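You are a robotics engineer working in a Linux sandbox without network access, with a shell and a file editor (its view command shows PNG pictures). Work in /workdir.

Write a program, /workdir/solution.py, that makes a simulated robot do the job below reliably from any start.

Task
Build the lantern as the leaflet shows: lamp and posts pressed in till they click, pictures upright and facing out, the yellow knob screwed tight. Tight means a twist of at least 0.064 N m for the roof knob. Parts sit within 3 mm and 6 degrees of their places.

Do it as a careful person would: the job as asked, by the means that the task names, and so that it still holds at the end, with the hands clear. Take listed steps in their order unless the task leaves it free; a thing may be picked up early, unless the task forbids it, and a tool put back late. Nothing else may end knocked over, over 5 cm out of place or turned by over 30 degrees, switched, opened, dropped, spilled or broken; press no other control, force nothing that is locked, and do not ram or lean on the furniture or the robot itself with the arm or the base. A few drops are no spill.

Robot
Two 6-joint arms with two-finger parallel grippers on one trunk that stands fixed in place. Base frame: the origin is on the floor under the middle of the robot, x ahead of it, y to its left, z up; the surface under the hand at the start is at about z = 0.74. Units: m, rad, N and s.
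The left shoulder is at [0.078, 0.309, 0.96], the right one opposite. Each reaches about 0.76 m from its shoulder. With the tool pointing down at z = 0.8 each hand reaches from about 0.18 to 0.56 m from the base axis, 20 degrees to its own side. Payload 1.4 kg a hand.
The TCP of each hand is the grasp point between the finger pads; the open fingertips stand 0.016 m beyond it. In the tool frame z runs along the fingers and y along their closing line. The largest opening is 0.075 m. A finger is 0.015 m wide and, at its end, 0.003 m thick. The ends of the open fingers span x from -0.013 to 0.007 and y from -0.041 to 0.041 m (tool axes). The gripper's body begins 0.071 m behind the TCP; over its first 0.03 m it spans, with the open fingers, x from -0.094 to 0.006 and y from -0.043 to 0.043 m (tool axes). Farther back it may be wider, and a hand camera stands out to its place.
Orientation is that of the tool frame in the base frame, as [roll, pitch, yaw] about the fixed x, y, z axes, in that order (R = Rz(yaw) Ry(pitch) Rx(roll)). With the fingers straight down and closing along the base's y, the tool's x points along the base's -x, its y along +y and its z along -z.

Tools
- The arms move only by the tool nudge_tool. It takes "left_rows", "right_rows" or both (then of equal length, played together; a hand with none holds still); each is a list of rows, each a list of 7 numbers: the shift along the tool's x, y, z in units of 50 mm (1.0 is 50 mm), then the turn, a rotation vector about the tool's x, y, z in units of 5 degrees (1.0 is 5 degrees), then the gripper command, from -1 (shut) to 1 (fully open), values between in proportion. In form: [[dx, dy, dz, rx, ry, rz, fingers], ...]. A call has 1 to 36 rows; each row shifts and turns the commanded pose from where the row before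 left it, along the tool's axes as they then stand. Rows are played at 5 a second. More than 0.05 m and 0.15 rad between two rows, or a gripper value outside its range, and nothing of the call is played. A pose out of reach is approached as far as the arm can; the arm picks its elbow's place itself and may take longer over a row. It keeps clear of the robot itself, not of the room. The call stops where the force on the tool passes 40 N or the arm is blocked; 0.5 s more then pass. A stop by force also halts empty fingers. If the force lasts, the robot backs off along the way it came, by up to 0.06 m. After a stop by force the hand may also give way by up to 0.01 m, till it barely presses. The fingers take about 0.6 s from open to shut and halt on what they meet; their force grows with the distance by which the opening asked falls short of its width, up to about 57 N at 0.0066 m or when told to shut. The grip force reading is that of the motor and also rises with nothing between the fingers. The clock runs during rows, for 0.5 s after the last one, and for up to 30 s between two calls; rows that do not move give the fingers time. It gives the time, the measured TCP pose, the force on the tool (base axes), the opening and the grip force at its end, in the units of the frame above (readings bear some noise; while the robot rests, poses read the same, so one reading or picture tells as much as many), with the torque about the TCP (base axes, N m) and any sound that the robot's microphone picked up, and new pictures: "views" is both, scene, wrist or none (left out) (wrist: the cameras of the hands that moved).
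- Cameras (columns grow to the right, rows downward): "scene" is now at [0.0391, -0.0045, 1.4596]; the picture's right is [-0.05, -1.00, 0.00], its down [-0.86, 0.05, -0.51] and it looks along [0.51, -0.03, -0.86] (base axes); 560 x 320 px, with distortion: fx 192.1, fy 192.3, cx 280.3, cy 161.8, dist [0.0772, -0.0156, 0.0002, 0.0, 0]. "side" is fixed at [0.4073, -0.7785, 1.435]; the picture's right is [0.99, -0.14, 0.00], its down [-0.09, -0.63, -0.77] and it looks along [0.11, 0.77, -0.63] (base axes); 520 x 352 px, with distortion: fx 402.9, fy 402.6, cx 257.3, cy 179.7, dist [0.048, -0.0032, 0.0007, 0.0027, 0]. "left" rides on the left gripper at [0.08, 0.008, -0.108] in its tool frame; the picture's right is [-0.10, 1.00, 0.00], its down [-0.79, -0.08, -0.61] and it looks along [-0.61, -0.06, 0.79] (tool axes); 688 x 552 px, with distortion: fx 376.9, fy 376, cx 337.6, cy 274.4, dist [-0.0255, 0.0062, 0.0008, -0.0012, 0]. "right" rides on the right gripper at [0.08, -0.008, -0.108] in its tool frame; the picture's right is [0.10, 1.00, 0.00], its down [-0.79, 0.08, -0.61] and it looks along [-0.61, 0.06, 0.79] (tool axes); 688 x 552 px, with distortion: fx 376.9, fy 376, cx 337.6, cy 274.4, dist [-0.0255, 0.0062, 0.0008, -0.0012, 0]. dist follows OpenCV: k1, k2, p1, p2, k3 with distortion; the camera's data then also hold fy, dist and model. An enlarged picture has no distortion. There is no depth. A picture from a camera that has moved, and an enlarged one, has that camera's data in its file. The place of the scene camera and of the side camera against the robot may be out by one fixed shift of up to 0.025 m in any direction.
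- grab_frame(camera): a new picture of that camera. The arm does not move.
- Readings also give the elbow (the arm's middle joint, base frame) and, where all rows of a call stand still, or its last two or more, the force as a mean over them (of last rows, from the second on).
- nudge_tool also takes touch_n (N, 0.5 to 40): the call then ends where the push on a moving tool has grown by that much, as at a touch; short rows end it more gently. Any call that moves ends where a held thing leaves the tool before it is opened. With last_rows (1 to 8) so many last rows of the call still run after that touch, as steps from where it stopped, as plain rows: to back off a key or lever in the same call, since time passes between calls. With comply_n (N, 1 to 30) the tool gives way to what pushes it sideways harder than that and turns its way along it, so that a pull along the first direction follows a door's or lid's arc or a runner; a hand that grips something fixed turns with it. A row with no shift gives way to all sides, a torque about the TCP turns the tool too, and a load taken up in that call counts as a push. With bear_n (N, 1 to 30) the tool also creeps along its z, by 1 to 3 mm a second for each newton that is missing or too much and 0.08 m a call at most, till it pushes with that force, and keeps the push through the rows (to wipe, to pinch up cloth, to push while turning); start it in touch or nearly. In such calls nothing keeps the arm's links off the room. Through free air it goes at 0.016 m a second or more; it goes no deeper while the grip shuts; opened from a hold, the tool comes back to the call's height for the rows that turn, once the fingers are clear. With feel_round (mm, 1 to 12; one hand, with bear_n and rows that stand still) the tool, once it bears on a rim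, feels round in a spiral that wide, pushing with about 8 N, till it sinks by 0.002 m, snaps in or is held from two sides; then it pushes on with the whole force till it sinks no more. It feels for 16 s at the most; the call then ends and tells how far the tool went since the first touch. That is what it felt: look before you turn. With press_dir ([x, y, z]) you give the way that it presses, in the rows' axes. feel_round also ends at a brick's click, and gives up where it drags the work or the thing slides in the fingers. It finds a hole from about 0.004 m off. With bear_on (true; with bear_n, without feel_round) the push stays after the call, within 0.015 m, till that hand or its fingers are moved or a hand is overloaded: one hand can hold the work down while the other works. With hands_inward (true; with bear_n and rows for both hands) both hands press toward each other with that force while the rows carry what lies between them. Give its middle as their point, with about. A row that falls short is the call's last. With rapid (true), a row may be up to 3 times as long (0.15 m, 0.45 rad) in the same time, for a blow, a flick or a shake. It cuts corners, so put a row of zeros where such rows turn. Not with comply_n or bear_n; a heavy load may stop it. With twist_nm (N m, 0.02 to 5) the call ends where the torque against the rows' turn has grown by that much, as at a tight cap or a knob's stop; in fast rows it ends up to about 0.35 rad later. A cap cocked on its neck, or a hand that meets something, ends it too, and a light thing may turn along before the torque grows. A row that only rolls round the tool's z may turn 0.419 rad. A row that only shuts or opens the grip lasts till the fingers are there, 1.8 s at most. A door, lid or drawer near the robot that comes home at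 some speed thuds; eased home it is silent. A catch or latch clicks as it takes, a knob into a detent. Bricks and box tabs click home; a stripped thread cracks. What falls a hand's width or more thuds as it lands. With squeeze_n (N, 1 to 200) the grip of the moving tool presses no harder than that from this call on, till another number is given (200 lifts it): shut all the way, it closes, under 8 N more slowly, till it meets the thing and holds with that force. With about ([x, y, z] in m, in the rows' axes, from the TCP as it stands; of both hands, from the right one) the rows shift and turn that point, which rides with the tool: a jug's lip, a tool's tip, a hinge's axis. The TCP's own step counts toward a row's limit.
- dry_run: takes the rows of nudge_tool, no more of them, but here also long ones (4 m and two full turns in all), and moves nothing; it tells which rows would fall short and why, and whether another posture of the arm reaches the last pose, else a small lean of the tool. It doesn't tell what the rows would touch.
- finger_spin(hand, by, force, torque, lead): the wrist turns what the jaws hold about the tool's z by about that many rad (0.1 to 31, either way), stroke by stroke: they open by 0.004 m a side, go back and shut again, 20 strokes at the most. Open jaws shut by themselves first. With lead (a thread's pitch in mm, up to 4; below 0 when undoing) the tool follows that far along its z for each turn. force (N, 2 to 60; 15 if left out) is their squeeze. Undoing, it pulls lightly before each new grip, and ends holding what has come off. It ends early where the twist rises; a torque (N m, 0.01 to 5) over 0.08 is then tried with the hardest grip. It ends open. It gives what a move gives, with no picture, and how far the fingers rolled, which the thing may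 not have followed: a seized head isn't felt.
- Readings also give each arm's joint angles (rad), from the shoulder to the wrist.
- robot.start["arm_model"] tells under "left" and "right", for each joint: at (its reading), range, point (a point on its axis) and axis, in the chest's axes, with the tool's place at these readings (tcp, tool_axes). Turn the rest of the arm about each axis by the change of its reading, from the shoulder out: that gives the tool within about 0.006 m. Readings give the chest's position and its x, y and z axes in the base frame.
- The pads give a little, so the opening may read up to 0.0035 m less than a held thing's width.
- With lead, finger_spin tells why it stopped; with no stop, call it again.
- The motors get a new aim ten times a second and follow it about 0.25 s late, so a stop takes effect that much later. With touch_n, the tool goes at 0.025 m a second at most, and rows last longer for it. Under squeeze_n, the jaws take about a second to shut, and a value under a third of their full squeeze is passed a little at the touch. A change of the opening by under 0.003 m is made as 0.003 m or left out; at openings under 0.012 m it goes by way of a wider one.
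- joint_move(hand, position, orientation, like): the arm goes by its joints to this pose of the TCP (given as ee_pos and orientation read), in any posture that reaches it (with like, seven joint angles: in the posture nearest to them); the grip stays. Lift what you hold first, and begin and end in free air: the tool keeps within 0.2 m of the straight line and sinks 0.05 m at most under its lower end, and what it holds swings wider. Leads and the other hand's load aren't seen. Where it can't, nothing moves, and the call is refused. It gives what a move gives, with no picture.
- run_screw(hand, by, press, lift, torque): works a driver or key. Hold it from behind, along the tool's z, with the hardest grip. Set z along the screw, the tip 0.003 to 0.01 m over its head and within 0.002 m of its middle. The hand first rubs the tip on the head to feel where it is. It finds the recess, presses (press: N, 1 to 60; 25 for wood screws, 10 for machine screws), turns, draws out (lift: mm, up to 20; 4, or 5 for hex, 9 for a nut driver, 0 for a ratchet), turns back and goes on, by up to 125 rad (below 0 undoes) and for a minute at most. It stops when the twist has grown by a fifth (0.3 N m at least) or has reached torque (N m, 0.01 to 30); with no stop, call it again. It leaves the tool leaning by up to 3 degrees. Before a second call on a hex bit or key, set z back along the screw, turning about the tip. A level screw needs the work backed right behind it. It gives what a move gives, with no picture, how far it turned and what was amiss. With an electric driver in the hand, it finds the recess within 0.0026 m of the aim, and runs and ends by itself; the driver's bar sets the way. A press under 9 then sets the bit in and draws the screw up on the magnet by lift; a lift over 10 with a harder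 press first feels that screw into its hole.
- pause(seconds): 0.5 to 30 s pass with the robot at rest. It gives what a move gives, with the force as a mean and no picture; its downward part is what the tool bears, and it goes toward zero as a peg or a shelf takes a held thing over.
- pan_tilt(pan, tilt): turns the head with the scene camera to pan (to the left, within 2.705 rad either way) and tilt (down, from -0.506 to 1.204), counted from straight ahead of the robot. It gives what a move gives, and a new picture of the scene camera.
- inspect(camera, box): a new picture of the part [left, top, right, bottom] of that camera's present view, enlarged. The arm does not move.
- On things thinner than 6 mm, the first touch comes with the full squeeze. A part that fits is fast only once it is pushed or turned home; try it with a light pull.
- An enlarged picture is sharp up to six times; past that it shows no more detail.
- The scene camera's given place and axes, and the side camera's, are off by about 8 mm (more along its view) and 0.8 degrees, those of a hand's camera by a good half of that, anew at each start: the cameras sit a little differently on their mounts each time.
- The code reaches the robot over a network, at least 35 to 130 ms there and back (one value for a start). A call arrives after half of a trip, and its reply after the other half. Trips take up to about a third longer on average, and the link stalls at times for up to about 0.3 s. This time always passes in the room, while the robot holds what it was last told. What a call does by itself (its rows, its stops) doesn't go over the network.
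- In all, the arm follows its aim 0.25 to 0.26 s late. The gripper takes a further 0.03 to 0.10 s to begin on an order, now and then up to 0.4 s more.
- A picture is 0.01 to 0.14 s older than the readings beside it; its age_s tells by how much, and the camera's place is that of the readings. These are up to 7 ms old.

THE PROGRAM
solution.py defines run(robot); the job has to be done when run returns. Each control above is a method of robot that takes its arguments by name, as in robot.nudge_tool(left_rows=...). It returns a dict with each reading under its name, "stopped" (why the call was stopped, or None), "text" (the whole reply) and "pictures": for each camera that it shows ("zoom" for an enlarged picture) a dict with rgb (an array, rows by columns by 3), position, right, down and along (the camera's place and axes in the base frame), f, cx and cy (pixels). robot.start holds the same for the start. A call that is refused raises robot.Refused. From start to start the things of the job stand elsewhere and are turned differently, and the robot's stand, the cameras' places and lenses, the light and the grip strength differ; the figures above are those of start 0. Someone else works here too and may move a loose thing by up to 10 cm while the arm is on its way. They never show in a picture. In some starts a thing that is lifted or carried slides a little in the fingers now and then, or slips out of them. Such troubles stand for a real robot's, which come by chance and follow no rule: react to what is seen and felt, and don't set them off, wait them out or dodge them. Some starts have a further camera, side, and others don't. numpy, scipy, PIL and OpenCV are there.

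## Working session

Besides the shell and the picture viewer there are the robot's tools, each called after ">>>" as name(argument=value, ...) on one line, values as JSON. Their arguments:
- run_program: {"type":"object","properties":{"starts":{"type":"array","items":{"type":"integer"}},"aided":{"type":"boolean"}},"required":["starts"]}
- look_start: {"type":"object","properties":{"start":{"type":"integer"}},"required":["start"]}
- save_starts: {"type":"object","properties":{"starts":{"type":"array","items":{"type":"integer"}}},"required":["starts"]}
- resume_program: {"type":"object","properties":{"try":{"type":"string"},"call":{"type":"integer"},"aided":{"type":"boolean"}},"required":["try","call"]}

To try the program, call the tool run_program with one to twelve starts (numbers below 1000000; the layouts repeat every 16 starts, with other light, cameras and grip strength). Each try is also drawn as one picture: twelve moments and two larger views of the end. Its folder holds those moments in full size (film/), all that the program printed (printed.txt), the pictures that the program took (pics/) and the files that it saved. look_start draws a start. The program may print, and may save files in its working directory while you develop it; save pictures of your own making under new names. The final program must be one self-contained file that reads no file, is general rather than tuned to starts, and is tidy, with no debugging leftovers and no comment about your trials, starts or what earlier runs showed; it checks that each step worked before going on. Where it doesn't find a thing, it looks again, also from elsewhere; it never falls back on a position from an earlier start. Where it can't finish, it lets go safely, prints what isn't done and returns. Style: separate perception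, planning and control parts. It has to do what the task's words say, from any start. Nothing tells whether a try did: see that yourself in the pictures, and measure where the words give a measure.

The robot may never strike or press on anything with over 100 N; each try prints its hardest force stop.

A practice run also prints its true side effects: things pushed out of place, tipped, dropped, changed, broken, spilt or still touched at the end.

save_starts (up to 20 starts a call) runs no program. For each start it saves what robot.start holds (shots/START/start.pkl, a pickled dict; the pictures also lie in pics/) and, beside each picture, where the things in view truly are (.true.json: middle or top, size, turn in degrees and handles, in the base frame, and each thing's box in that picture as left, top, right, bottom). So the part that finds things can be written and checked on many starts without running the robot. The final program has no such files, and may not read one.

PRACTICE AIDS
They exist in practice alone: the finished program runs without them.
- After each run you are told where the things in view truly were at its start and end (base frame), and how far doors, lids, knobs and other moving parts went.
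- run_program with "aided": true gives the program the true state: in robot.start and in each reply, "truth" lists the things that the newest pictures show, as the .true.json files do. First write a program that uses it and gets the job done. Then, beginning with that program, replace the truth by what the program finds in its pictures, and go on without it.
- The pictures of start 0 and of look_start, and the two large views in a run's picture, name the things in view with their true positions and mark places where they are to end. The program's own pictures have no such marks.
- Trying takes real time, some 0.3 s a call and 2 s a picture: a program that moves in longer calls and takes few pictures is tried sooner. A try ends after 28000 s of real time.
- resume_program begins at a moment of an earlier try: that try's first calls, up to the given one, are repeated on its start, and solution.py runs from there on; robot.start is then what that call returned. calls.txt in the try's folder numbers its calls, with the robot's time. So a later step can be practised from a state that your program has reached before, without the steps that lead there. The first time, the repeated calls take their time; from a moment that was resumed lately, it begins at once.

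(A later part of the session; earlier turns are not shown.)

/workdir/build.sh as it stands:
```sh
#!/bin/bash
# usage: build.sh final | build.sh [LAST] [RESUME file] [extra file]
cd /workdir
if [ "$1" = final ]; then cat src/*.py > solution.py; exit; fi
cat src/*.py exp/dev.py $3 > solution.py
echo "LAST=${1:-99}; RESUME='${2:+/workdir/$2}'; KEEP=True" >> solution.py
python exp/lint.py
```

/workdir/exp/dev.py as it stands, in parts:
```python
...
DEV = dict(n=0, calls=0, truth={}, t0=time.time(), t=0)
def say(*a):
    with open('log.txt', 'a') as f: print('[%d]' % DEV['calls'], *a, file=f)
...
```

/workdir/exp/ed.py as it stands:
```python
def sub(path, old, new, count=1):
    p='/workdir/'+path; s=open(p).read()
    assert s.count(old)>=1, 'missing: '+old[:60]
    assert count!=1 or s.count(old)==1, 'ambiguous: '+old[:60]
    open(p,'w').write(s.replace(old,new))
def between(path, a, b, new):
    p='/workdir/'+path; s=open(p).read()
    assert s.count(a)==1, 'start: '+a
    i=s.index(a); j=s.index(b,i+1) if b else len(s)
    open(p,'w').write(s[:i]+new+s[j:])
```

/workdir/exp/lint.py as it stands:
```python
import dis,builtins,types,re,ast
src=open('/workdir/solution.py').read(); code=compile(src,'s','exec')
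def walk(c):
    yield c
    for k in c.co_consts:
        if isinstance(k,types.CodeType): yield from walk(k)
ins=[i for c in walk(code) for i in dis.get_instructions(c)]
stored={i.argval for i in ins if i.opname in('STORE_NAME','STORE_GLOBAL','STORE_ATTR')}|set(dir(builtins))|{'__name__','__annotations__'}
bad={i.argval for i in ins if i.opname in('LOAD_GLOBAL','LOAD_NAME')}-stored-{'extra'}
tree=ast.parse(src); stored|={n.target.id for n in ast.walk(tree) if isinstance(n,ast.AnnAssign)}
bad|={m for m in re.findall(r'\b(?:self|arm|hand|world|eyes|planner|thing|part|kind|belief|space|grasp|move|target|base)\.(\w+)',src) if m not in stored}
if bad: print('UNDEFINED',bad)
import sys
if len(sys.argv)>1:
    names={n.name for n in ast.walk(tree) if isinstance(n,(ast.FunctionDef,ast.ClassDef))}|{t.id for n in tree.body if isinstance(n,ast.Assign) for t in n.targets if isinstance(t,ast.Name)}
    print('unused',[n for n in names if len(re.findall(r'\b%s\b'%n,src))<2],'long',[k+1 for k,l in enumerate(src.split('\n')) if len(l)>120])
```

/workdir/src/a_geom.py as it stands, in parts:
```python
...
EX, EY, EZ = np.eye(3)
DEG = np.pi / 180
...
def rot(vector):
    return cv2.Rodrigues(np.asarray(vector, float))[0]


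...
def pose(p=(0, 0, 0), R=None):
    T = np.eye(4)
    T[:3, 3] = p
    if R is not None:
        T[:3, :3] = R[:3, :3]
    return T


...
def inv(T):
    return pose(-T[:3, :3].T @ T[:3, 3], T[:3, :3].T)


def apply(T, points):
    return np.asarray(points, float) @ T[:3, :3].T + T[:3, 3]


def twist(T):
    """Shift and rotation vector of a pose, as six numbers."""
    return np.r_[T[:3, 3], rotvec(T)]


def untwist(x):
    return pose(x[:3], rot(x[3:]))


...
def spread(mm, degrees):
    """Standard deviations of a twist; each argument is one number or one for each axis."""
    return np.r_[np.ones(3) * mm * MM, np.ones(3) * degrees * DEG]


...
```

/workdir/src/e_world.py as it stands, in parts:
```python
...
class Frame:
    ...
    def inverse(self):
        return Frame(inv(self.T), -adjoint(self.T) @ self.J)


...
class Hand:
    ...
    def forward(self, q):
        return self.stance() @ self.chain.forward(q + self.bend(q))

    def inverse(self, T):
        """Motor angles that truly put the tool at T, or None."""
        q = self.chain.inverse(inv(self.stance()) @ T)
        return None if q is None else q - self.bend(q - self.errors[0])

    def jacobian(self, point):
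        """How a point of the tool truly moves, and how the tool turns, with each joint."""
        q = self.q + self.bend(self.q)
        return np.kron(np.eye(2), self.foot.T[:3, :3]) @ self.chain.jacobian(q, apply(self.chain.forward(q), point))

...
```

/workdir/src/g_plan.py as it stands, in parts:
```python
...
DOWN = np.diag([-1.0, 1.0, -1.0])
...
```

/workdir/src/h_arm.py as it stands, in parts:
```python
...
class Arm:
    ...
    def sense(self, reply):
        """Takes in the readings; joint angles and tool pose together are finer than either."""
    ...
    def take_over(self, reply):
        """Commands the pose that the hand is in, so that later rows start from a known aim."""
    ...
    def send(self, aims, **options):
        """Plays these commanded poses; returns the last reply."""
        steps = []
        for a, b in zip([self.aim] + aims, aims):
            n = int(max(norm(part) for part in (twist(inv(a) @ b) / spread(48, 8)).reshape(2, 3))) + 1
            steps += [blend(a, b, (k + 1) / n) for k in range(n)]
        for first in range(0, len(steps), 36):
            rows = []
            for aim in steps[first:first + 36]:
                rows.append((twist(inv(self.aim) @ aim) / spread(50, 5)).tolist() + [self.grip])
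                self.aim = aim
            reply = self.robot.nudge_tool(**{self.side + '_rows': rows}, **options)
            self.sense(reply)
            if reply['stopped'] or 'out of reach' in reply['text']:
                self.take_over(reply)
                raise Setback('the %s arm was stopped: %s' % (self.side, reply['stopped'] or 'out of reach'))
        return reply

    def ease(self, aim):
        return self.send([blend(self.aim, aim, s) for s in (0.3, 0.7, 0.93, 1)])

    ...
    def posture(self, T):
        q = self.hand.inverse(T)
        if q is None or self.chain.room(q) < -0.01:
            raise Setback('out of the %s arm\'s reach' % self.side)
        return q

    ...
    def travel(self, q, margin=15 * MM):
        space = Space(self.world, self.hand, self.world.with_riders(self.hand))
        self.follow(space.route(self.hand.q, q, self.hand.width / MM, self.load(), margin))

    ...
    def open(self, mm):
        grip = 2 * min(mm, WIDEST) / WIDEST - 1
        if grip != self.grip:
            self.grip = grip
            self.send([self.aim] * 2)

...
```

```bash
cd /workdir && cat runs/022_start0/log.txt | sed 's/  */ /g' | cut -c1-170
```

```text
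[36] ALL DONE
[46] J4 lin8 [ -8.6 -16. -10.6 -15.4 -12.1 -15.1 -11.6 -4.4] sd [1.2 1. 5.4 3.7 0.8 0.2] tip [1.5 0.4 1.1]
[54] J4 lin16 [-19.6 -21.1 -13.8 -21. -23. -25.6 -31.5 -28.6] sd [2.5 0.6 6.7 5.2 0.8 2.2] tip [1.7 1.5 1.7]
[62] J4 quad [-24.3 -24.9 -23.5 -30.5 -25.7 -26.6 -29.2 -24.6] sd [0.9 0.5 1.2 2.3 0.1 0.6] tip [0.9 0.4 0.4]
[70] J4 dith [-16.1 -10.5 -15.5 -17.1 -22.2 -16. -16. -24.3] sd [0.4 0.5 4.8 4. 0.6 0.9] tip [1.2 0.2 1.2]
[78] J4 buzz [-18.7 -15.5 -18.2 -22.7 -16.1 -21. -18.1 -16.2] sd [1.1 0.6 4.3 2.4 0.9 1. ] tip [1. 0.4 1. ]
[86] J3 lin8 [-2.8 -3. -1.7 -1.3 -9.3 -9.5 -4.2 -0.9] sd [0.7 0.3 3.2 1.9 0.7 0.1] tip [1.4 0.3 0.8]
[94] J3 lin16 [-11.4 -2.5 -7.2 -14.1 -15.8 -12.1 -21.1 -20.2] sd [1.5 0.3 5.9 7.4 0.9 2.3] tip [1.2 0.9 1.3]
[102] J3 quad [-20.4 -22.4 -24.7 -14.8 -24.8 -22.3 -19.2 -23.8] sd [0.7 0.1 3.1 2.1 0.8 1.5] tip [1.1 0.4 0.9]
[110] J3 dith [-15.5 -10.1 -22.5 -19. -16. -22.8 -18.7 -23.7] sd [1.1 0.2 4.3 3.7 0.7 0.9] tip [0.9 0.4 1.1]
[118] J3 buzz [-19.9 -23.4 -19.8 -31.1 -34.4 -18.8 -34.7 -36.2] sd [1.7 0.5 7. 5.4 0.5 0.8] tip [1.1 0.7 1.7]
[126] J1 lin8 [ 3. -0.1 0.3 1.4 0.3 2. -0.8 2.5] sd [1.3 0.2 0.2 0.6 0.2 0.8] tip [0.1 0.6 0.1]
[134] J1 lin16 [0.8 2.4 0.9 3.6 4.4 2.6 2.5 2.4] sd [ 1.1 0.3 11.2 3.9 1.6 2.5] tip [3.1 0.5 3. ]
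[142] J1 quad [3.6 4.8 2.5 1.5 3. 0.8 2.2 0.5] sd [1.4 0.1 3.2 2.1 0.9 0.9] tip [0.7 0.5 0.9]
[150] J1 dith [5.9 6.3 5.8 4.6 4. 4.2 4.7 3.3] sd [1. 0.4 1.5 1.3 0.5 1.9] tip [0.4 0.6 0.4]
[158] J1 buzz [ 4.1 2.4 6.3 2. -0.9 1.2 -1.5 -0. ] sd [2.4 0.7 3.5 3.6 1. 1.7] tip [0.7 1.1 0.8]
[166] J5 lin8 [-0.8 -7.7 -6.7 -5.2 0.3 -7.4 -2.6 -1.9] sd [1.5 0.2 7.7 4. 2.9 2.3] tip [1.9 0.6 2. ]
[174] J5 lin16 [-0.8 -7.7 -5.8 1.2 -9.4 -2.3 -0.8 -2.1] sd [1.5 0.3 5.5 2.9 3.5 0.8] tip [1.2 0.7 1.4]
[182] J5 quad [ -3.7 -6.9 -5. 2.6 -11.7 -6.5 -9. -6.5] sd [1.1 0.6 1.5 2.2 3.9 0.9] tip [0.4 0.6 0.4]
[190] J5 dith [4.1 4.8 5.6 2.8 2.8 2.6 0.6 3. ] sd [1.1 0.8 2.4 2.1 1.4 1.1] tip [0.8 0.3 0.4]
[198] J5 buzz [5.5 4.8 6.8 4.6 8.7 3.4 1. 3.2] sd [1.4 0.5 2.3 2.5 2.2 0.8] tip [0.9 0.8 0.6]
```

```bash
cd /workdir && cat > exp/x1.py <<'EOF'
def extra(b):
    arm=b.arms[b.world.hands['left']]; h=arm.hand; ch=arm.chain
    def go(row,n=36):
        T=ch.forward(h.q); arm.sense(b.robot.nudge_tool(left_rows=[list(map(float,row))+[1]]*n))
        say(['%g'%v for v in row],n,'asked',np.array(row)*n*np.repeat([50,5],3),'got',twist(inv(T)@ch.forward(h.q))/spread(1,1))
    E=np.eye(6)
    go(E[2]*.1,4)
    for v in (.002,.004,.006,.009,.012,.016,.024): go(E[2]*v)
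    go(E[2]*-.5,5); go(E[1]*-.1,4)
    for v in (.002,.004,.006,.009,.012): go(E[1]*-v)
    go(E[5]*.5,3)
    for v in (.004,.008,.014,.024,.04): go(E[5]*v)
EOF
./build.sh 2 runs/020_start0/state_36.pkl exp/x1.py
```

```text
(no output)
```

>>> resume_program(try="020_start0", call=36)

```text
start 0: the program ran to its end; ended at 215 s after 21 calls; force stops 0; side effects: none; picture: runs/023_start0/film.png
truly, at the start (base frame, m): lantern base middle [0.39, -0.094, 0.753], turned 53.0 degrees; picture panel middle [0.5, -0.28, 0.789], turned -90.0 degrees; picture panel middle [0.56, -0.28, 0.789], turned -90.0 degrees; picture panel middle [0.5, -0.39, 0.789], turned -90.0 degrees; picture panel middle [0.56, -0.39, 0.789], turned -90.0 degrees; lantern roof middle [0.356, -0.31, 0.772], turned -94.0 degrees; corner post middle [0.53, 0.195, 0.798], turned -90.0 degrees; corner post middle [0.53, 0.145, 0.798], turned -90.0 degrees; corner post middle [0.53, 0.095, 0.798], turned -90.0 degrees; corner post middle [0.53, 0.045, 0.798], turned -90.0 degrees; candle lamp middle [0.374, 0.146, 0.758], turned -130.0 degrees; roof knob middle [0.608, 0.269, 0.752], turned 148.0 degrees
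truly, at the end (base frame, m): lantern base middle [0.39, -0.094, 0.753], turned 53.0 degrees; picture panel middle [0.5, -0.28, 0.789], turned -90.0 degrees; picture panel middle [0.56, -0.28, 0.789], turned -90.0 degrees; picture panel middle [0.5, -0.39, 0.789], turned -90.0 degrees; picture panel middle [0.56, -0.39, 0.789], turned -90.0 degrees; lantern roof middle [0.356, -0.31, 0.772], turned -94.0 degrees; corner post middle [0.53, 0.195, 0.798], turned -90.0 degrees; corner post middle [0.53, 0.145, 0.798], turned -90.0 degrees; corner post middle [0.53, 0.095, 0.798], turned -90.0 degrees; corner post middle [0.53, 0.045, 0.798], turned -90.0 degrees; candle lamp middle [0.374, 0.146, 0.758], turned -130.0 degrees; roof knob middle [0.608, 0.269, 0.752], turned 148.0 degrees
END real 69s cpu 1s
```

```bash
cd /workdir && cat runs/023_start0/log.txt | sed 's/  */ /g' | cut -c1-170
```

```text
[36] ALL DONE
[37] ['0', '0', '0.1', '0', '0', '0'] 4 asked [ 0. 0. 20. 0. 0. 0.] got [ 0.9 1.9 16.3 -0.1 -0.3 -0.3]
[38] ['0', '0', '0.002', '0', '0', '0'] 36 asked [0. 0. 3.6 0. 0. 0. ] got [ 0.8 -0. 3.8 -0. 0. -0.1]
[39] ['0', '0', '0.004', '0', '0', '0'] 36 asked [0. 0. 7.2 0. 0. 0. ] got [-0. -0.1 6.2 0. -0.3 -0. ]
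[40] ['0', '0', '0.006', '0', '0', '0'] 36 asked [ 0. 0. 10.8 0. 0. 0. ] got [-0.3 0.4 10. 0. -0.1 -0.1]
[41] ['0', '0', '0.009', '0', '0', '0'] 36 asked [ 0. 0. 16.2 0. 0. 0. ] got [-0.7 0.4 13.7 0. -0.2 0. ]
[42] ['0', '0', '0.012', '0', '0', '0'] 36 asked [ 0. 0. 21.6 0. 0. 0. ] got [ 0.1 -0.3 21.6 0. 0. -0. ]
[43] ['0', '0', '0.016', '0', '0', '0'] 36 asked [ 0. 0. 28.8 0. 0. 0. ] got [-0.1 0.2 27.3 0. -0.1 0. ]
[44] ['0', '0', '0.024', '0', '0', '0'] 36 asked [ 0. 0. 43.2 0. 0. 0. ] got [ 0.5 0.7 44.2 -0. 0.1 -0.1]
[45] ['-0', '-0', '-0.5', '-0', '-0', '-0'] 5 asked [ -0. -0. -125. -0. -0. -0.] got [ 2.1 -1. -115.6 -0.1 0.9 -0.2]
[46] ['-0', '-0.1', '-0', '-0', '-0', '-0'] 4 asked [ -0. -20. -0. -0. -0. -0.] got [ -0.1 -18.7 -0.6 0.2 -0.2 0.3]
[47] ['-0', '-0.002', '-0', '-0', '-0', '-0'] 36 asked [-0. -3.6 -0. -0. -0. -0. ] got [-1.8 -4. -2.3 0. -0.4 -0.1]
[48] ['-0', '-0.004', '-0', '-0', '-0', '-0'] 36 asked [-0. -7.2 -0. -0. -0. -0. ] got [ 0.8 -6.7 -0. 0. 0. 0. ]
[49] ['-0', '-0.006', '-0', '-0', '-0', '-0'] 36 asked [ -0. -10.8 -0. -0. -0. -0. ] got [ -0.6 -10.7 -1.3 0.1 -0.3 -0. ]
[50] ['-0', '-0.009', '-0', '-0', '-0', '-0'] 36 asked [ -0. -16.2 -0. -0. -0. -0. ] got [ 0.6 -14.9 0.4 0. 0. -0. ]
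[51] ['-0', '-0.012', '-0', '-0', '-0', '-0'] 36 asked [ -0. -21.6 -0. -0. -0. -0. ] got [ 0.1 -21.8 -0.3 0. 0.1 -0. ]
[52] ['0', '0', '0', '0', '0', '0.5'] 3 asked [0. 0. 0. 0. 0. 7.5] got [ 0.2 0. 0.8 -0.1 0.1 6.5]
[53] ['0', '0', '0', '0', '0', '0.004'] 36 asked [0. 0. 0. 0. 0. 0.7] got [-0.7 -0.4 -0.2 0.1 -0.1 1. ]
[54] ['0', '0', '0', '0', '0', '0.008'] 36 asked [0. 0. 0. 0. 0. 1.4] got [ 0.2 0.1 0. 0. -0. 1.1]
[55] ['0', '0', '0', '0', '0', '0.014'] 36 asked [0. 0. 0. 0. 0. 2.5] got [ 0.1 0.4 0.4 -0.1 0.2 2.9]
[56] ['0', '0', '0', '0', '0', '0.024'] 36 asked [0. 0. 0. 0. 0. 4.3] got [-0.1 0. -0.5 0.1 -0. 4.1]
[57] ['0', '0', '0', '0', '0', '0.04'] 36 asked [0. 0. 0. 0. 0. 7.2] got [ 0.2 0.8 -0.5 -0. 0. 7.3]
```

```bash
cd /workdir && head -4 runs/016_start0/log.txt | cut -c1-900; sed 's/  */ /g' runs/015_start0/log.txt | cut -c1-150 | head -50
```

```text
[34] ALL DONE
[35]     >> dry_run None ['every row is in reach'] ['every row is in reach']
[35] {'stopped': None, 'text': 'every row is in reach', 'every row is in reach': '', 'pictures': {}}
[36]     >> dry_run None ['left hand would fall short: row 2 (row 2: joint 4 at its end (1 is at the shoulder); short by 0.835 m and 0.0 rad; no clear posture reaches the last pose from here)'] ['left hand would fall short']
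[34] ALL DONE
[42] fast lead [ 5.1 13.3 -3.3 -0.6 6.7 1.8] sd [0.5 0.1 4. 1.6 0.2 0.1] tip [ 1.2 -0.1 5.2] sd [0.5 1. 1.2]
[49] slow lead [ 2.6 12.9 1.9 -5.7 6.5 1.7] sd [0.7 0.5 5.2 4. 0.1 0.1] tip [ 0.3 -0.9 6.3] sd [0.5 0.6 1.2]
[56] vslow lead [-1.3 8.8 -3.4 6.8 6.6 0.1] sd [1.4 2.2 3. 5.6 0.2 0.8] tip [-0.5 -3.3 3.5] sd [0.5 0.7 1.6]
[63] dither lead [ -6.4 -9.9 -18.5 24.2 -3.1 -6.7] sd [1.2 2.2 4.8 2.7 2. 2.6] tip [-2.7 -1. -8.9] sd [0.7 0.8 0.8]
[70] dither2 lead [ -8.8 -17.2 -10.3 23.3 -6.2 -7.6] sd [1.8 5.1 8.7 5.2 1.2 1.8] tip [-2.2 -2.5 -9.9] sd [1.2 1.5 2.6]
[78] fast lead [-12. -7.7 -25.8 29.3 -11. -8.4] sd [1. 2. 4.9 3.2 0.1 0.9] tip [-2.5 -1.2 -8.9] sd [1.2 0.2 0.7]
[85] slow lead [-10.9 -4.4 -28.8 27. -11.1 -8.2] sd [0.4 1.3 2.4 2. 0.1 0.4] tip [-3.9 -0.6 -8.4] sd [0.9 0.2 0.5]
[92] vslow lead [-12.4 2.7 -37.9 29.4 -11.1 -8.7] sd [1.2 2.7 2.6 2.2 0.2 0.9] tip [-5.6 -0.9 -8. ] sd [0.8 0.4 0.5]
[99] dither lead [-16.2 6.9 -45.8 39.3 -1.2 -13.7] sd [1.5 0.7 2.1 1.5 1.1 2.2] tip [-5.5 -5. -8.5] sd [0.6 0.7 0.3]
[106] dither2 lead [-17.8 2.1 -33.1 30.4 0.3 -15. ] sd [1.5 3.4 4.5 4.5 1.2 3.3] tip [-4.2 -6.2 -7.1] sd [0.9 0.5 1.1]
```

```bash
cd /workdir && cat > exp/x1.py <<'EOF'
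def extra(b):
    arm=b.arms[b.world.hands['left']]; h=arm.hand; ch=arm.chain
    A=arm.aim; qa=ch.inverse(A); band=np.array([6,14,8,9,11,7])*1e-3
    def sync(): arm.sense(b.robot.joint_move(hand='left',position=A[:3,3].tolist(),orientation=Rotation.from_matrix(A[:3,:3]).as_euler('xyz').tolist()))
    def probe():
        out=[]
        for k in (0,1,2):
            row=[0]*6+[1]; row[k]=(-12,14,-20)[k]
            t=DEV['robot'].dry_run(left_rows=[row])['text']; out.append(t.split('short by')[-1][:7] if 'short by' in t else '-')
        return out
    def where(tag):
        p=probe()
        arm.send([ch.forward(qa+band*np.array([1,1,-1,1,1,1])*a*(-1)**i) for i,a in enumerate(np.linspace(2.5,.5,12))]+[A,A])
        say(tag,twist(inv(A)@ch.forward(h.q))/spread(1,1),p)
    def go(rows,n):
        for i in range(n): arm.sense(b.robot.nudge_tool(left_rows=[list(map(float,r))+[1] for r in rows]))
    E=np.eye(6); d=E[0]+E[1]+E[2]
    tests=dict(none=([],0),none2=([],0),still=([0*d]*36,4),tiny=([d*.002,-d*.002]*18,4),ramp=([d*.15]*2+[-d*.01]*30,4),odd=([d*.156]*2+[-d*.0104]*30,4),odd2=([d*.159]*2+[-d*.0106]*30,4),
      small=([E[2]*.15+E[0]*.012]*2+[-E[2]*.01-E[0]*.0008]*30,4))
    for k,(rows,n) in tests.items():
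        sync(); go(rows,n); where(k)
EOF
./build.sh 2 runs/020_start0/state_36.pkl exp/x1.py
```

```text
(no output)
```

>>> resume_program(try="020_start0", call=36)

```text
start 0: the program ran to its end; ended at 287 s after 64 calls; force stops 0; side effects: none; picture: runs/024_start0/film.png
truly, at the start (base frame, m): lantern base middle [0.39, -0.094, 0.753], turned 53.0 degrees; picture panel middle [0.5, -0.28, 0.789], turned -90.0 degrees; picture panel middle [0.56, -0.28, 0.789], turned -90.0 degrees; picture panel middle [0.5, -0.39, 0.789], turned -90.0 degrees; picture panel middle [0.56, -0.39, 0.789], turned -90.0 degrees; lantern roof middle [0.356, -0.31, 0.772], turned -94.0 degrees; corner post middle [0.53, 0.195, 0.798], turned -90.0 degrees; corner post middle [0.53, 0.145, 0.798], turned -90.0 degrees; corner post middle [0.53, 0.095, 0.798], turned -90.0 degrees; corner post middle [0.53, 0.045, 0.798], turned -90.0 degrees; candle lamp middle [0.374, 0.146, 0.758], turned -130.0 degrees; roof knob middle [0.608, 0.269, 0.752], turned 148.0 degrees
truly, at the end (base frame, m): lantern base middle [0.39, -0.094, 0.753], turned 53.0 degrees; picture panel middle [0.5, -0.28, 0.789], turned -90.0 degrees; picture panel middle [0.56, -0.28, 0.789], turned -90.0 degrees; picture panel middle [0.5, -0.39, 0.789], turned -90.0 degrees; picture panel middle [0.56, -0.39, 0.789], turned -90.0 degrees; lantern roof middle [0.356, -0.31, 0.772], turned -94.0 degrees; corner post middle [0.53, 0.195, 0.798], turned -90.0 degrees; corner post middle [0.53, 0.145, 0.798], turned -90.0 degrees; corner post middle [0.53, 0.095, 0.798], turned -90.0 degrees; corner post middle [0.53, 0.045, 0.798], turned -90.0 degrees; candle lamp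 middle [0.374, 0.146, 0.758], turned -130.0 degrees; roof knob middle [0.608, 0.269, 0.752], turned 148.0 degrees
END real 109s cpu 1s
```

```bash
cd /workdir && cat runs/024_start0/log.txt | sed 's/  */ /g' | cut -c1-170
```

```text
[36] ALL DONE
[38] none [-0.2 0.4 0.5 -0.1 0. -0.1] [' 0.449 ', ' 0.35 m', ' 0.926 ']
[40] none2 [ 0.6 -0.1 0.6 0.1 0.2 0.1] [' 0.449 ', ' 0.35 m', ' 0.926 ']
[46] still [ 0.4 -0.2 0.4 -0.1 0. -0.1] [' 0.449 ', ' 0.35 m', ' 0.926 ']
[52] tiny [ 0.4 -0.5 0.9 0.1 0.1 0.2] [' 0.449 ', ' 0.35 m', ' 0.926 ']
[58] ramp [ 0.7 -0.5 0.7 0.1 0.1 0. ] [' 0.449 ', ' 0.35 m', ' 0.926 ']
[64] odd [ 2.1 2.4 2.8 -0.1 -0.1 0.2] [' 0.445 ', ' 0.348 ', ' 0.924 ']
[70] odd2 [ 5.2 4.4 5.4 -0. 0.3 0.1] [' 0.44 m', ' 0.346 ', ' 0.922 ']
[76] small [ 4.6 0.1 1.1 0.1 0.1 -0. ] [' 0.444 ', ' 0.347 ', ' 0.926 ']
```

```bash
cd /workdir && python - <<'EOF'
exec(open('/workdir/exp/ed.py').read())
sub('src/h_arm.py','''                rows.append((twist(inv(self.aim) @ aim) / spread(50, 5)).tolist() + [self.grip])
                self.aim = aim
''','''                row = twist(inv(self.aim) @ aim).round(4)
                rows.append((row / spread(50, 5)).tolist() + [self.grip])
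                self.aim = self.aim @ untwist(row)
''')
sub('src/h_arm.py','"""Plays these commanded poses; returns the last reply."""','"""Plays these commanded poses, in rows as fine as the robot takes them; returns the last reply."""')
EOF
cat > exp/x1.py <<'EOF'
def extra(b):
    arm=b.arms[b.world.hands['left']]; h=arm.hand; ch=arm.chain; rng=np.random.default_rng(1)
    T=pose((.33,-.05,.88),rot(EZ*-50*DEG)@rot(-EY*20*DEG)@DOWN)
    arm.take_over(b.robot.pause(seconds=.5))
    arm.travel(arm.posture(T)); q0=h.q.copy(); arm.ease(ch.forward(q0)); tip=(.03,0,.08)
    P=dict(lin3=np.r_[.5,np.linspace(1,0,4),0],lin8=np.r_[.5,np.linspace(1,0,9),0],lin16=np.r_[.5,np.linspace(1,0,17),0],quad=np.r_[.5,np.linspace(1,0,11)**2,0],dith=np.r_[np.linspace(.8,0,13)*(-1)**np.arange(13),0],
      dith2=np.r_[np.repeat(np.linspace(.7,0.1,8)*(-1)**np.arange(8),2),0,0])
    up=np.linalg.solve(ch.jacobian(q0,apply(ch.forward(q0),tip)),[0,0,12,0,0,0]); say(up); E=np.eye(6)
    for tag,amp,names in (('J4',E[3]*45,P),('J3',E[2]*30,P),('up+J1',up+E[0]*20,('lin8','lin16','quad')),('all',np.array([20,-40,-25,45,0,0]),P)):
        for name in names:
            O=[];X=[]
            for i in range(8):
                qa=q0+rng.uniform(-4e-3,4e-3,6)*(abs(amp)>10); q=h.q
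                arm.send([ch.forward(qa+amp*1e-3*s) for s in P[name]])
                O.append((qa-h.q)*1e3); X.append(rot(EZ*55*DEG)@(apply(ch.forward(h.q),tip)-apply(ch.forward(qa),tip))*1e3)
            say(tag,name,'lag',np.mean(O,0)[:5],'sd',np.std(O,0)[:5],'tip',np.std(X,0))
EOF
./build.sh 2 runs/020_start0/state_36.pkl exp/x1.py
```

```text
(no output)
```

>>> resume_program(try="020_start0", call=36)

```text
start 0: the program ran to its end; ended at 649 s after 172 calls; force stops 0; side effects: none; picture: runs/025_start0/film.png
truly, at the start (base frame, m): lantern base middle [0.39, -0.094, 0.753], turned 53.0 degrees; picture panel middle [0.5, -0.28, 0.789], turned -90.0 degrees; picture panel middle [0.56, -0.28, 0.789], turned -90.0 degrees; picture panel middle [0.5, -0.39, 0.789], turned -90.0 degrees; picture panel middle [0.56, -0.39, 0.789], turned -90.0 degrees; lantern roof middle [0.356, -0.31, 0.772], turned -94.0 degrees; corner post middle [0.53, 0.195, 0.798], turned -90.0 degrees; corner post middle [0.53, 0.145, 0.798], turned -90.0 degrees; corner post middle [0.53, 0.095, 0.798], turned -90.0 degrees; corner post middle [0.53, 0.045, 0.798], turned -90.0 degrees; candle lamp middle [0.374, 0.146, 0.758], turned -130.0 degrees; roof knob middle [0.608, 0.269, 0.752], turned 148.0 degrees
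truly, at the end (base frame, m): lantern base middle [0.39, -0.094, 0.753], turned 53.0 degrees; picture panel middle [0.5, -0.28, 0.789], turned -90.0 degrees; picture panel middle [0.56, -0.28, 0.789], turned -90.0 degrees; picture panel middle [0.5, -0.39, 0.789], turned -90.0 degrees; picture panel middle [0.56, -0.39, 0.789], turned -90.0 degrees; lantern roof middle [0.356, -0.31, 0.772], turned -94.0 degrees; corner post middle [0.53, 0.195, 0.798], turned -90.0 degrees; corner post middle [0.53, 0.145, 0.798], turned -90.0 degrees; corner post middle [0.53, 0.095, 0.798], turned -90.0 degrees; corner post middle [0.53, 0.045, 0.798], turned -90.0 degrees; candle lamp middle [0.374, 0.146, 0.758], turned -130.0 degrees; roof knob middle [0.608, 0.269, 0.752], turned 148.0 degrees; leaflet middle [0.73, -0.107, 0.873], turned -74.0 degrees
END real 316s cpu 2s
```

```bash
cd /workdir && cat runs/025_start0/log.txt | sed 's/  */ /g' | cut -c1-170
```

```text
[36] ALL DONE
[40] [ -0. -10.9 -31.8 42.7 -0. -0. ]
[48] J4 lin3 lag [ 1.8 0.7 0.5 -13.4 1.9] sd [0.8 0.2 1.5 3.5 0.6] tip [1. 0.3 0.4]
[56] J4 lin8 lag [ 0.8 0.8 -1.9 -10.9 -0.6] sd [1. 0.3 1.6 6.3 0.6] tip [1.7 0.5 0.3]
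[64] J4 lin16 lag [ 0.1 0.9 -0.4 -11.6 -2.9] sd [0.9 0.2 1.6 3.5 1.6] tip [0.8 0.2 0.3]
[72] J4 quad lag [ -1.1 0.7 -0.4 -10.7 -5.2] sd [0.5 0.3 2.7 4.1 0.8] tip [1.5 0.2 0.8]
[80] J4 dith lag [-1. 0.7 -1.3 -1.6 -5.8] sd [0.6 0.3 3.1 2.5 0.6] tip [0.8 0.2 0.8]
[88] J4 dith2 lag [-3.2 0.6 -3. -1.1 -7.1] sd [0.9 0.3 2.9 1.7 0.4] tip [1. 0.3 0.8]
[96] J3 lin3 lag [-3.1 0.3 -6.3 -2. -6.9] sd [1.1 0.6 1.6 1.2 0.5] tip [0.8 0.5 0.5]
[104] J3 lin8 lag [-1.7 -0.4 -5.8 -2.4 -6. ] sd [0.8 0.4 4.6 1.5 0.8] tip [1.3 0.2 1.2]
[112] J3 lin16 lag [-0.7 -0.6 -4. -2.9 -4.6] sd [0.7 0.6 2.3 0.7 1.4] tip [0.9 0.2 0.8]
[120] J3 quad lag [-0.6 -1.1 -4.4 -1.5 -1.2] sd [1. 0.4 4.4 1.5 0.4] tip [1.5 0.5 1.3]
[128] J3 dith lag [-0. -1.2 -1.1 -2. -0.4] sd [0.4 0.3 1.9 2. 0.4] tip [0.7 0.1 0.6]
[136] J3 dith2 lag [ 0.8 -1.1 -4.6 1.1 0.8] sd [0.8 0.2 4.7 3.3 0.8] tip [0.8 0.4 1.2]
[144] up+J1 lin8 lag [-3.4 -0.7 1.9 -7.3 2.6] sd [1.3 2.3 4.8 4.3 0.9] tip [1.2 0.5 1.8]
[152] up+J1 lin16 lag [-3.3 0.7 -2.9 -1. 3.1] sd [1.2 2.1 3.8 2.7 0.8] tip [0.9 0.6 1.2]
[160] up+J1 quad lag [-2.7 1.5 -6.1 1.9 3.4] sd [0.7 1.7 2.4 2.3 0.8] tip [0.8 0.3 0.8]
[168] all lin3 lag [ -2.3 23.5 -11.7 8.9 3.6] sd [2.6 1.6 5.7 4.9 0.7] tip [1. 1.2 1.6]
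[176] all lin8 lag [ -1.3 21.3 -10.2 6.4 5.3] sd [2.1 3.7 3.1 2.6 1. ] tip [0.9 1. 1.4]
[184] all lin16 lag [-0.7 21.1 -7.6 3.6 7.2] sd [1.5 1.6 4.4 3. 0.7] tip [0.9 0.7 1. ]
[192] all quad lag [ 0.5 19.2 -8.5 3.5 10.6] sd [0.7 1.8 2.7 2.8 1.2] tip [0.7 0.5 0.9]
[200] all dith lag [ 4.8 3.5 -12.3 10.6 13.7] sd [1.5 5. 6.1 5.7 0.8] tip [1. 0.5 1.7]
[208] all dith2 lag [ 5.2 2.6 -8.1 7.3 15.5] sd [1.7 4.6 4.1 4.7 0.8] tip [1. 0.9 2. ]
```

```bash
cd /workdir && ls && wc -l src/*.py && cat build.sh && cat src/a_geom.py src/a_kin.py
```

```text
__pycache__
build.sh
exp
mont.py
pics
runs
shots
solution.py
src
start0
   93 src/a_geom.py
   69 src/a_kin.py
  122 src/b_shapes.py
  139 src/c_parts.py
  206 src/d_vision.py
  213 src/e_world.py
  247 src/f_eyes.py
  358 src/g_plan.py
  213 src/h_arm.py
  277 src/i_task.py
 1937 total
#!/bin/bash
# usage: build.sh final | build.sh [LAST] [RESUME file] [extra file]
cd /workdir
if [ "$1" = final ]; then cat src/*.py > solution.py; exit; fi
cat src/*.py exp/dev.py $3 > solution.py
echo "LAST=${1:-99}; RESUME='${2:+/workdir/$2}'; KEEP=True" >> solution.py
python exp/lint.py
"""Builds the picture lantern: lamp, posts, panels, roof and knob, in the leaflet's order."""
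from contextlib import suppress
from dataclasses import dataclass, replace
from functools import lru_cache, partial
from itertools import product

import cv2
import numpy as np
from scipy.spatial import ConvexHull
from scipy.spatial.transform import Rotation

EX, EY, EZ = np.eye(3)
DEG = np.pi / 180
MM = 1e-3


# ---------------------------------------------------------------- geometry

def unit(v):
    v = np.asarray(v, float)
    return v / np.maximum(np.linalg.norm(v, axis=-1, keepdims=True), 1e-12)


def norm(v):
    return float(np.linalg.norm(v))


def wrap(angle, period=2 * np.pi):
    return (angle + period / 2) % period - period / 2


def rot(vector):
    return cv2.Rodrigues(np.asarray(vector, float))[0]


def rotvec(R):
    return Rotation.from_matrix(R[:3, :3]).as_rotvec()


def pose(p=(0, 0, 0), R=None):
    T = np.eye(4)
    T[:3, 3] = p
    if R is not None:
        T[:3, :3] = R[:3, :3]
    return T


def turn(vector):
    return pose(R=rot(vector))


def inv(T):
    return pose(-T[:3, :3].T @ T[:3, 3], T[:3, :3].T)


def apply(T, points):
    return np.asarray(points, float) @ T[:3, :3].T + T[:3, 3]


def twist(T):
    """Shift and rotation vector of a pose, as six numbers."""
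    return np.r_[T[:3, 3], rotvec(T)]


def untwist(x):
    return pose(x[:3], rot(x[3:]))


def raised(T, height):
    return pose(EZ * height) @ T


def adjoint(T):
    A = np.kron(np.eye(2), T[:3, :3])
    A[:3, 3:] = cross(T[:3, 3], T[:3, :3])
    return A


def spread(mm, degrees):
    """Standard deviations of a twist; each argument is one number or one for each axis."""
    return np.r_[np.ones(3) * mm * MM, np.ones(3) * degrees * DEG]


def blend(A, B, s):
    return A @ untwist(s * twist(inv(A) @ B))


def yaw_of(T):
    return float(np.arctan2(T[1, 0], T[0, 0]))


def tilt_of(T):
    return float(np.arccos(np.clip(T[2, 2], -1, 1)))


def cross(a, b):
    return np.array([a[1] * b[2] - a[2] * b[1], a[2] * b[0] - a[0] * b[2], a[0] * b[1] - a[1] * b[0]])


def angle_about(axis, a, b):
    """The turn about the axis that takes direction a to direction b."""
    return float(np.arctan2(axis @ cross(a, b), a @ b - (a @ axis) * (b @ axis)))


class Chain:
    """Kinematics of one arm: a turning foot, three parallel hinges and a two-joint wrist."""

    def __init__(self, model, chest):
        live = [k for k, (low, high) in enumerate(model['range']) if high > low]
        self.at, self.range = np.array(model['at'])[live], np.array(model['range'])[live]
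        self.point = apply(chest, np.array(model['point'])[live])
        self.axis = unit(np.array(model['axis'])[live]) @ chest[:3, :3].T
        self.tool = chest @ pose(model['tcp'], Rotation.from_matrix(np.array(model['tool_axes']).T).as_matrix())
        self.wrist = self.point[5] + self.axis[5] * ((self.point[4] - self.point[5]) @ self.axis[5])
        self.wrist_in_tool = apply(inv(self.tool), self.wrist)
        self.roll_in_tool = self.tool[:3, :3].T @ self.axis[5]
        self.upper, self.fore = self.point[2] - self.point[1], self.point[3] - self.point[2]
        self.foot = self.point[0]

    def links(self, q):
        """Tool pose, joint points and joint axes at these angles."""
        R, p, points, axes = np.eye(3), np.zeros(3), [], []
        for point, axis, angle in zip(self.point, self.axis, q - self.at):
            points.append(R @ point + p)
            axes.append(R @ axis)
            R = R @ rot(axis * angle)
            p = points[-1] - R @ point
        return pose(p, R) @ self.tool, np.array(points), np.array(axes)

    def forward(self, q):
        return self.links(q)[0]

    def jacobian(self, q, point=None):
        T, points, axes = self.links(q)
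        lever = (T[:3, 3] if point is None else point) - points
        return np.vstack([cross(axes.T, lever.T), axes.T])

    def inverse(self, T):
        """Joint angles with the elbow up, or None beyond the arm's length."""
        wrist, roll = apply(T, self.wrist_in_tool), T[:3, :3] @ self.roll_in_tool
        swing = angle_about(self.axis[0], self.wrist - self.foot, wrist - self.foot)
        R = rot(self.axis[0] * swing)
        hinge = R @ self.axis[1]
        bend = unit(cross(hinge, roll)) * np.sign(cross(self.axis[1], self.axis[5]) @ self.axis[4])
        pitch = angle_about(hinge, R @ self.axis[4], bend)
        hand = rot(hinge * pitch) @ R
        span = wrist - hand @ (self.wrist - self.point[3]) - self.foot - R @ (self.point[1] - self.foot)
        a, b, c = norm(self.upper), norm(self.fore), norm(span)
        if not abs(a - b) < c < a + b:
            return None
        upper = rot(-hinge * np.arccos((a * a + c * c - b * b) / (2 * a * c))) @ span * a / c
        lift = angle_about(hinge, R @ self.upper, upper)
        fore = angle_about(hinge, R @ self.fore, span - upper)
        side = angle_about(bend, hand @ self.axis[5], roll)
        spin = angle_about(roll, rot(bend * side) @ hand @ self.tool[:3, 0], T[:3, 0])
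        middle = self.range.mean(1)
        return middle + wrap(self.at + [swing, lift, fore - lift, pitch - fore, side, spin] - middle)

    def room(self, q):
        """Least angle by which a joint is short of its end, or the elbow of being stretched."""
        crook = q[2] - self.at[2] + angle_about(self.axis[1], self.upper, self.fore)
        return float(min((q - self.range[:, 0]).min(), (self.range[:, 1] - q).min(), 0.6 * (crook - 0.25)))
```

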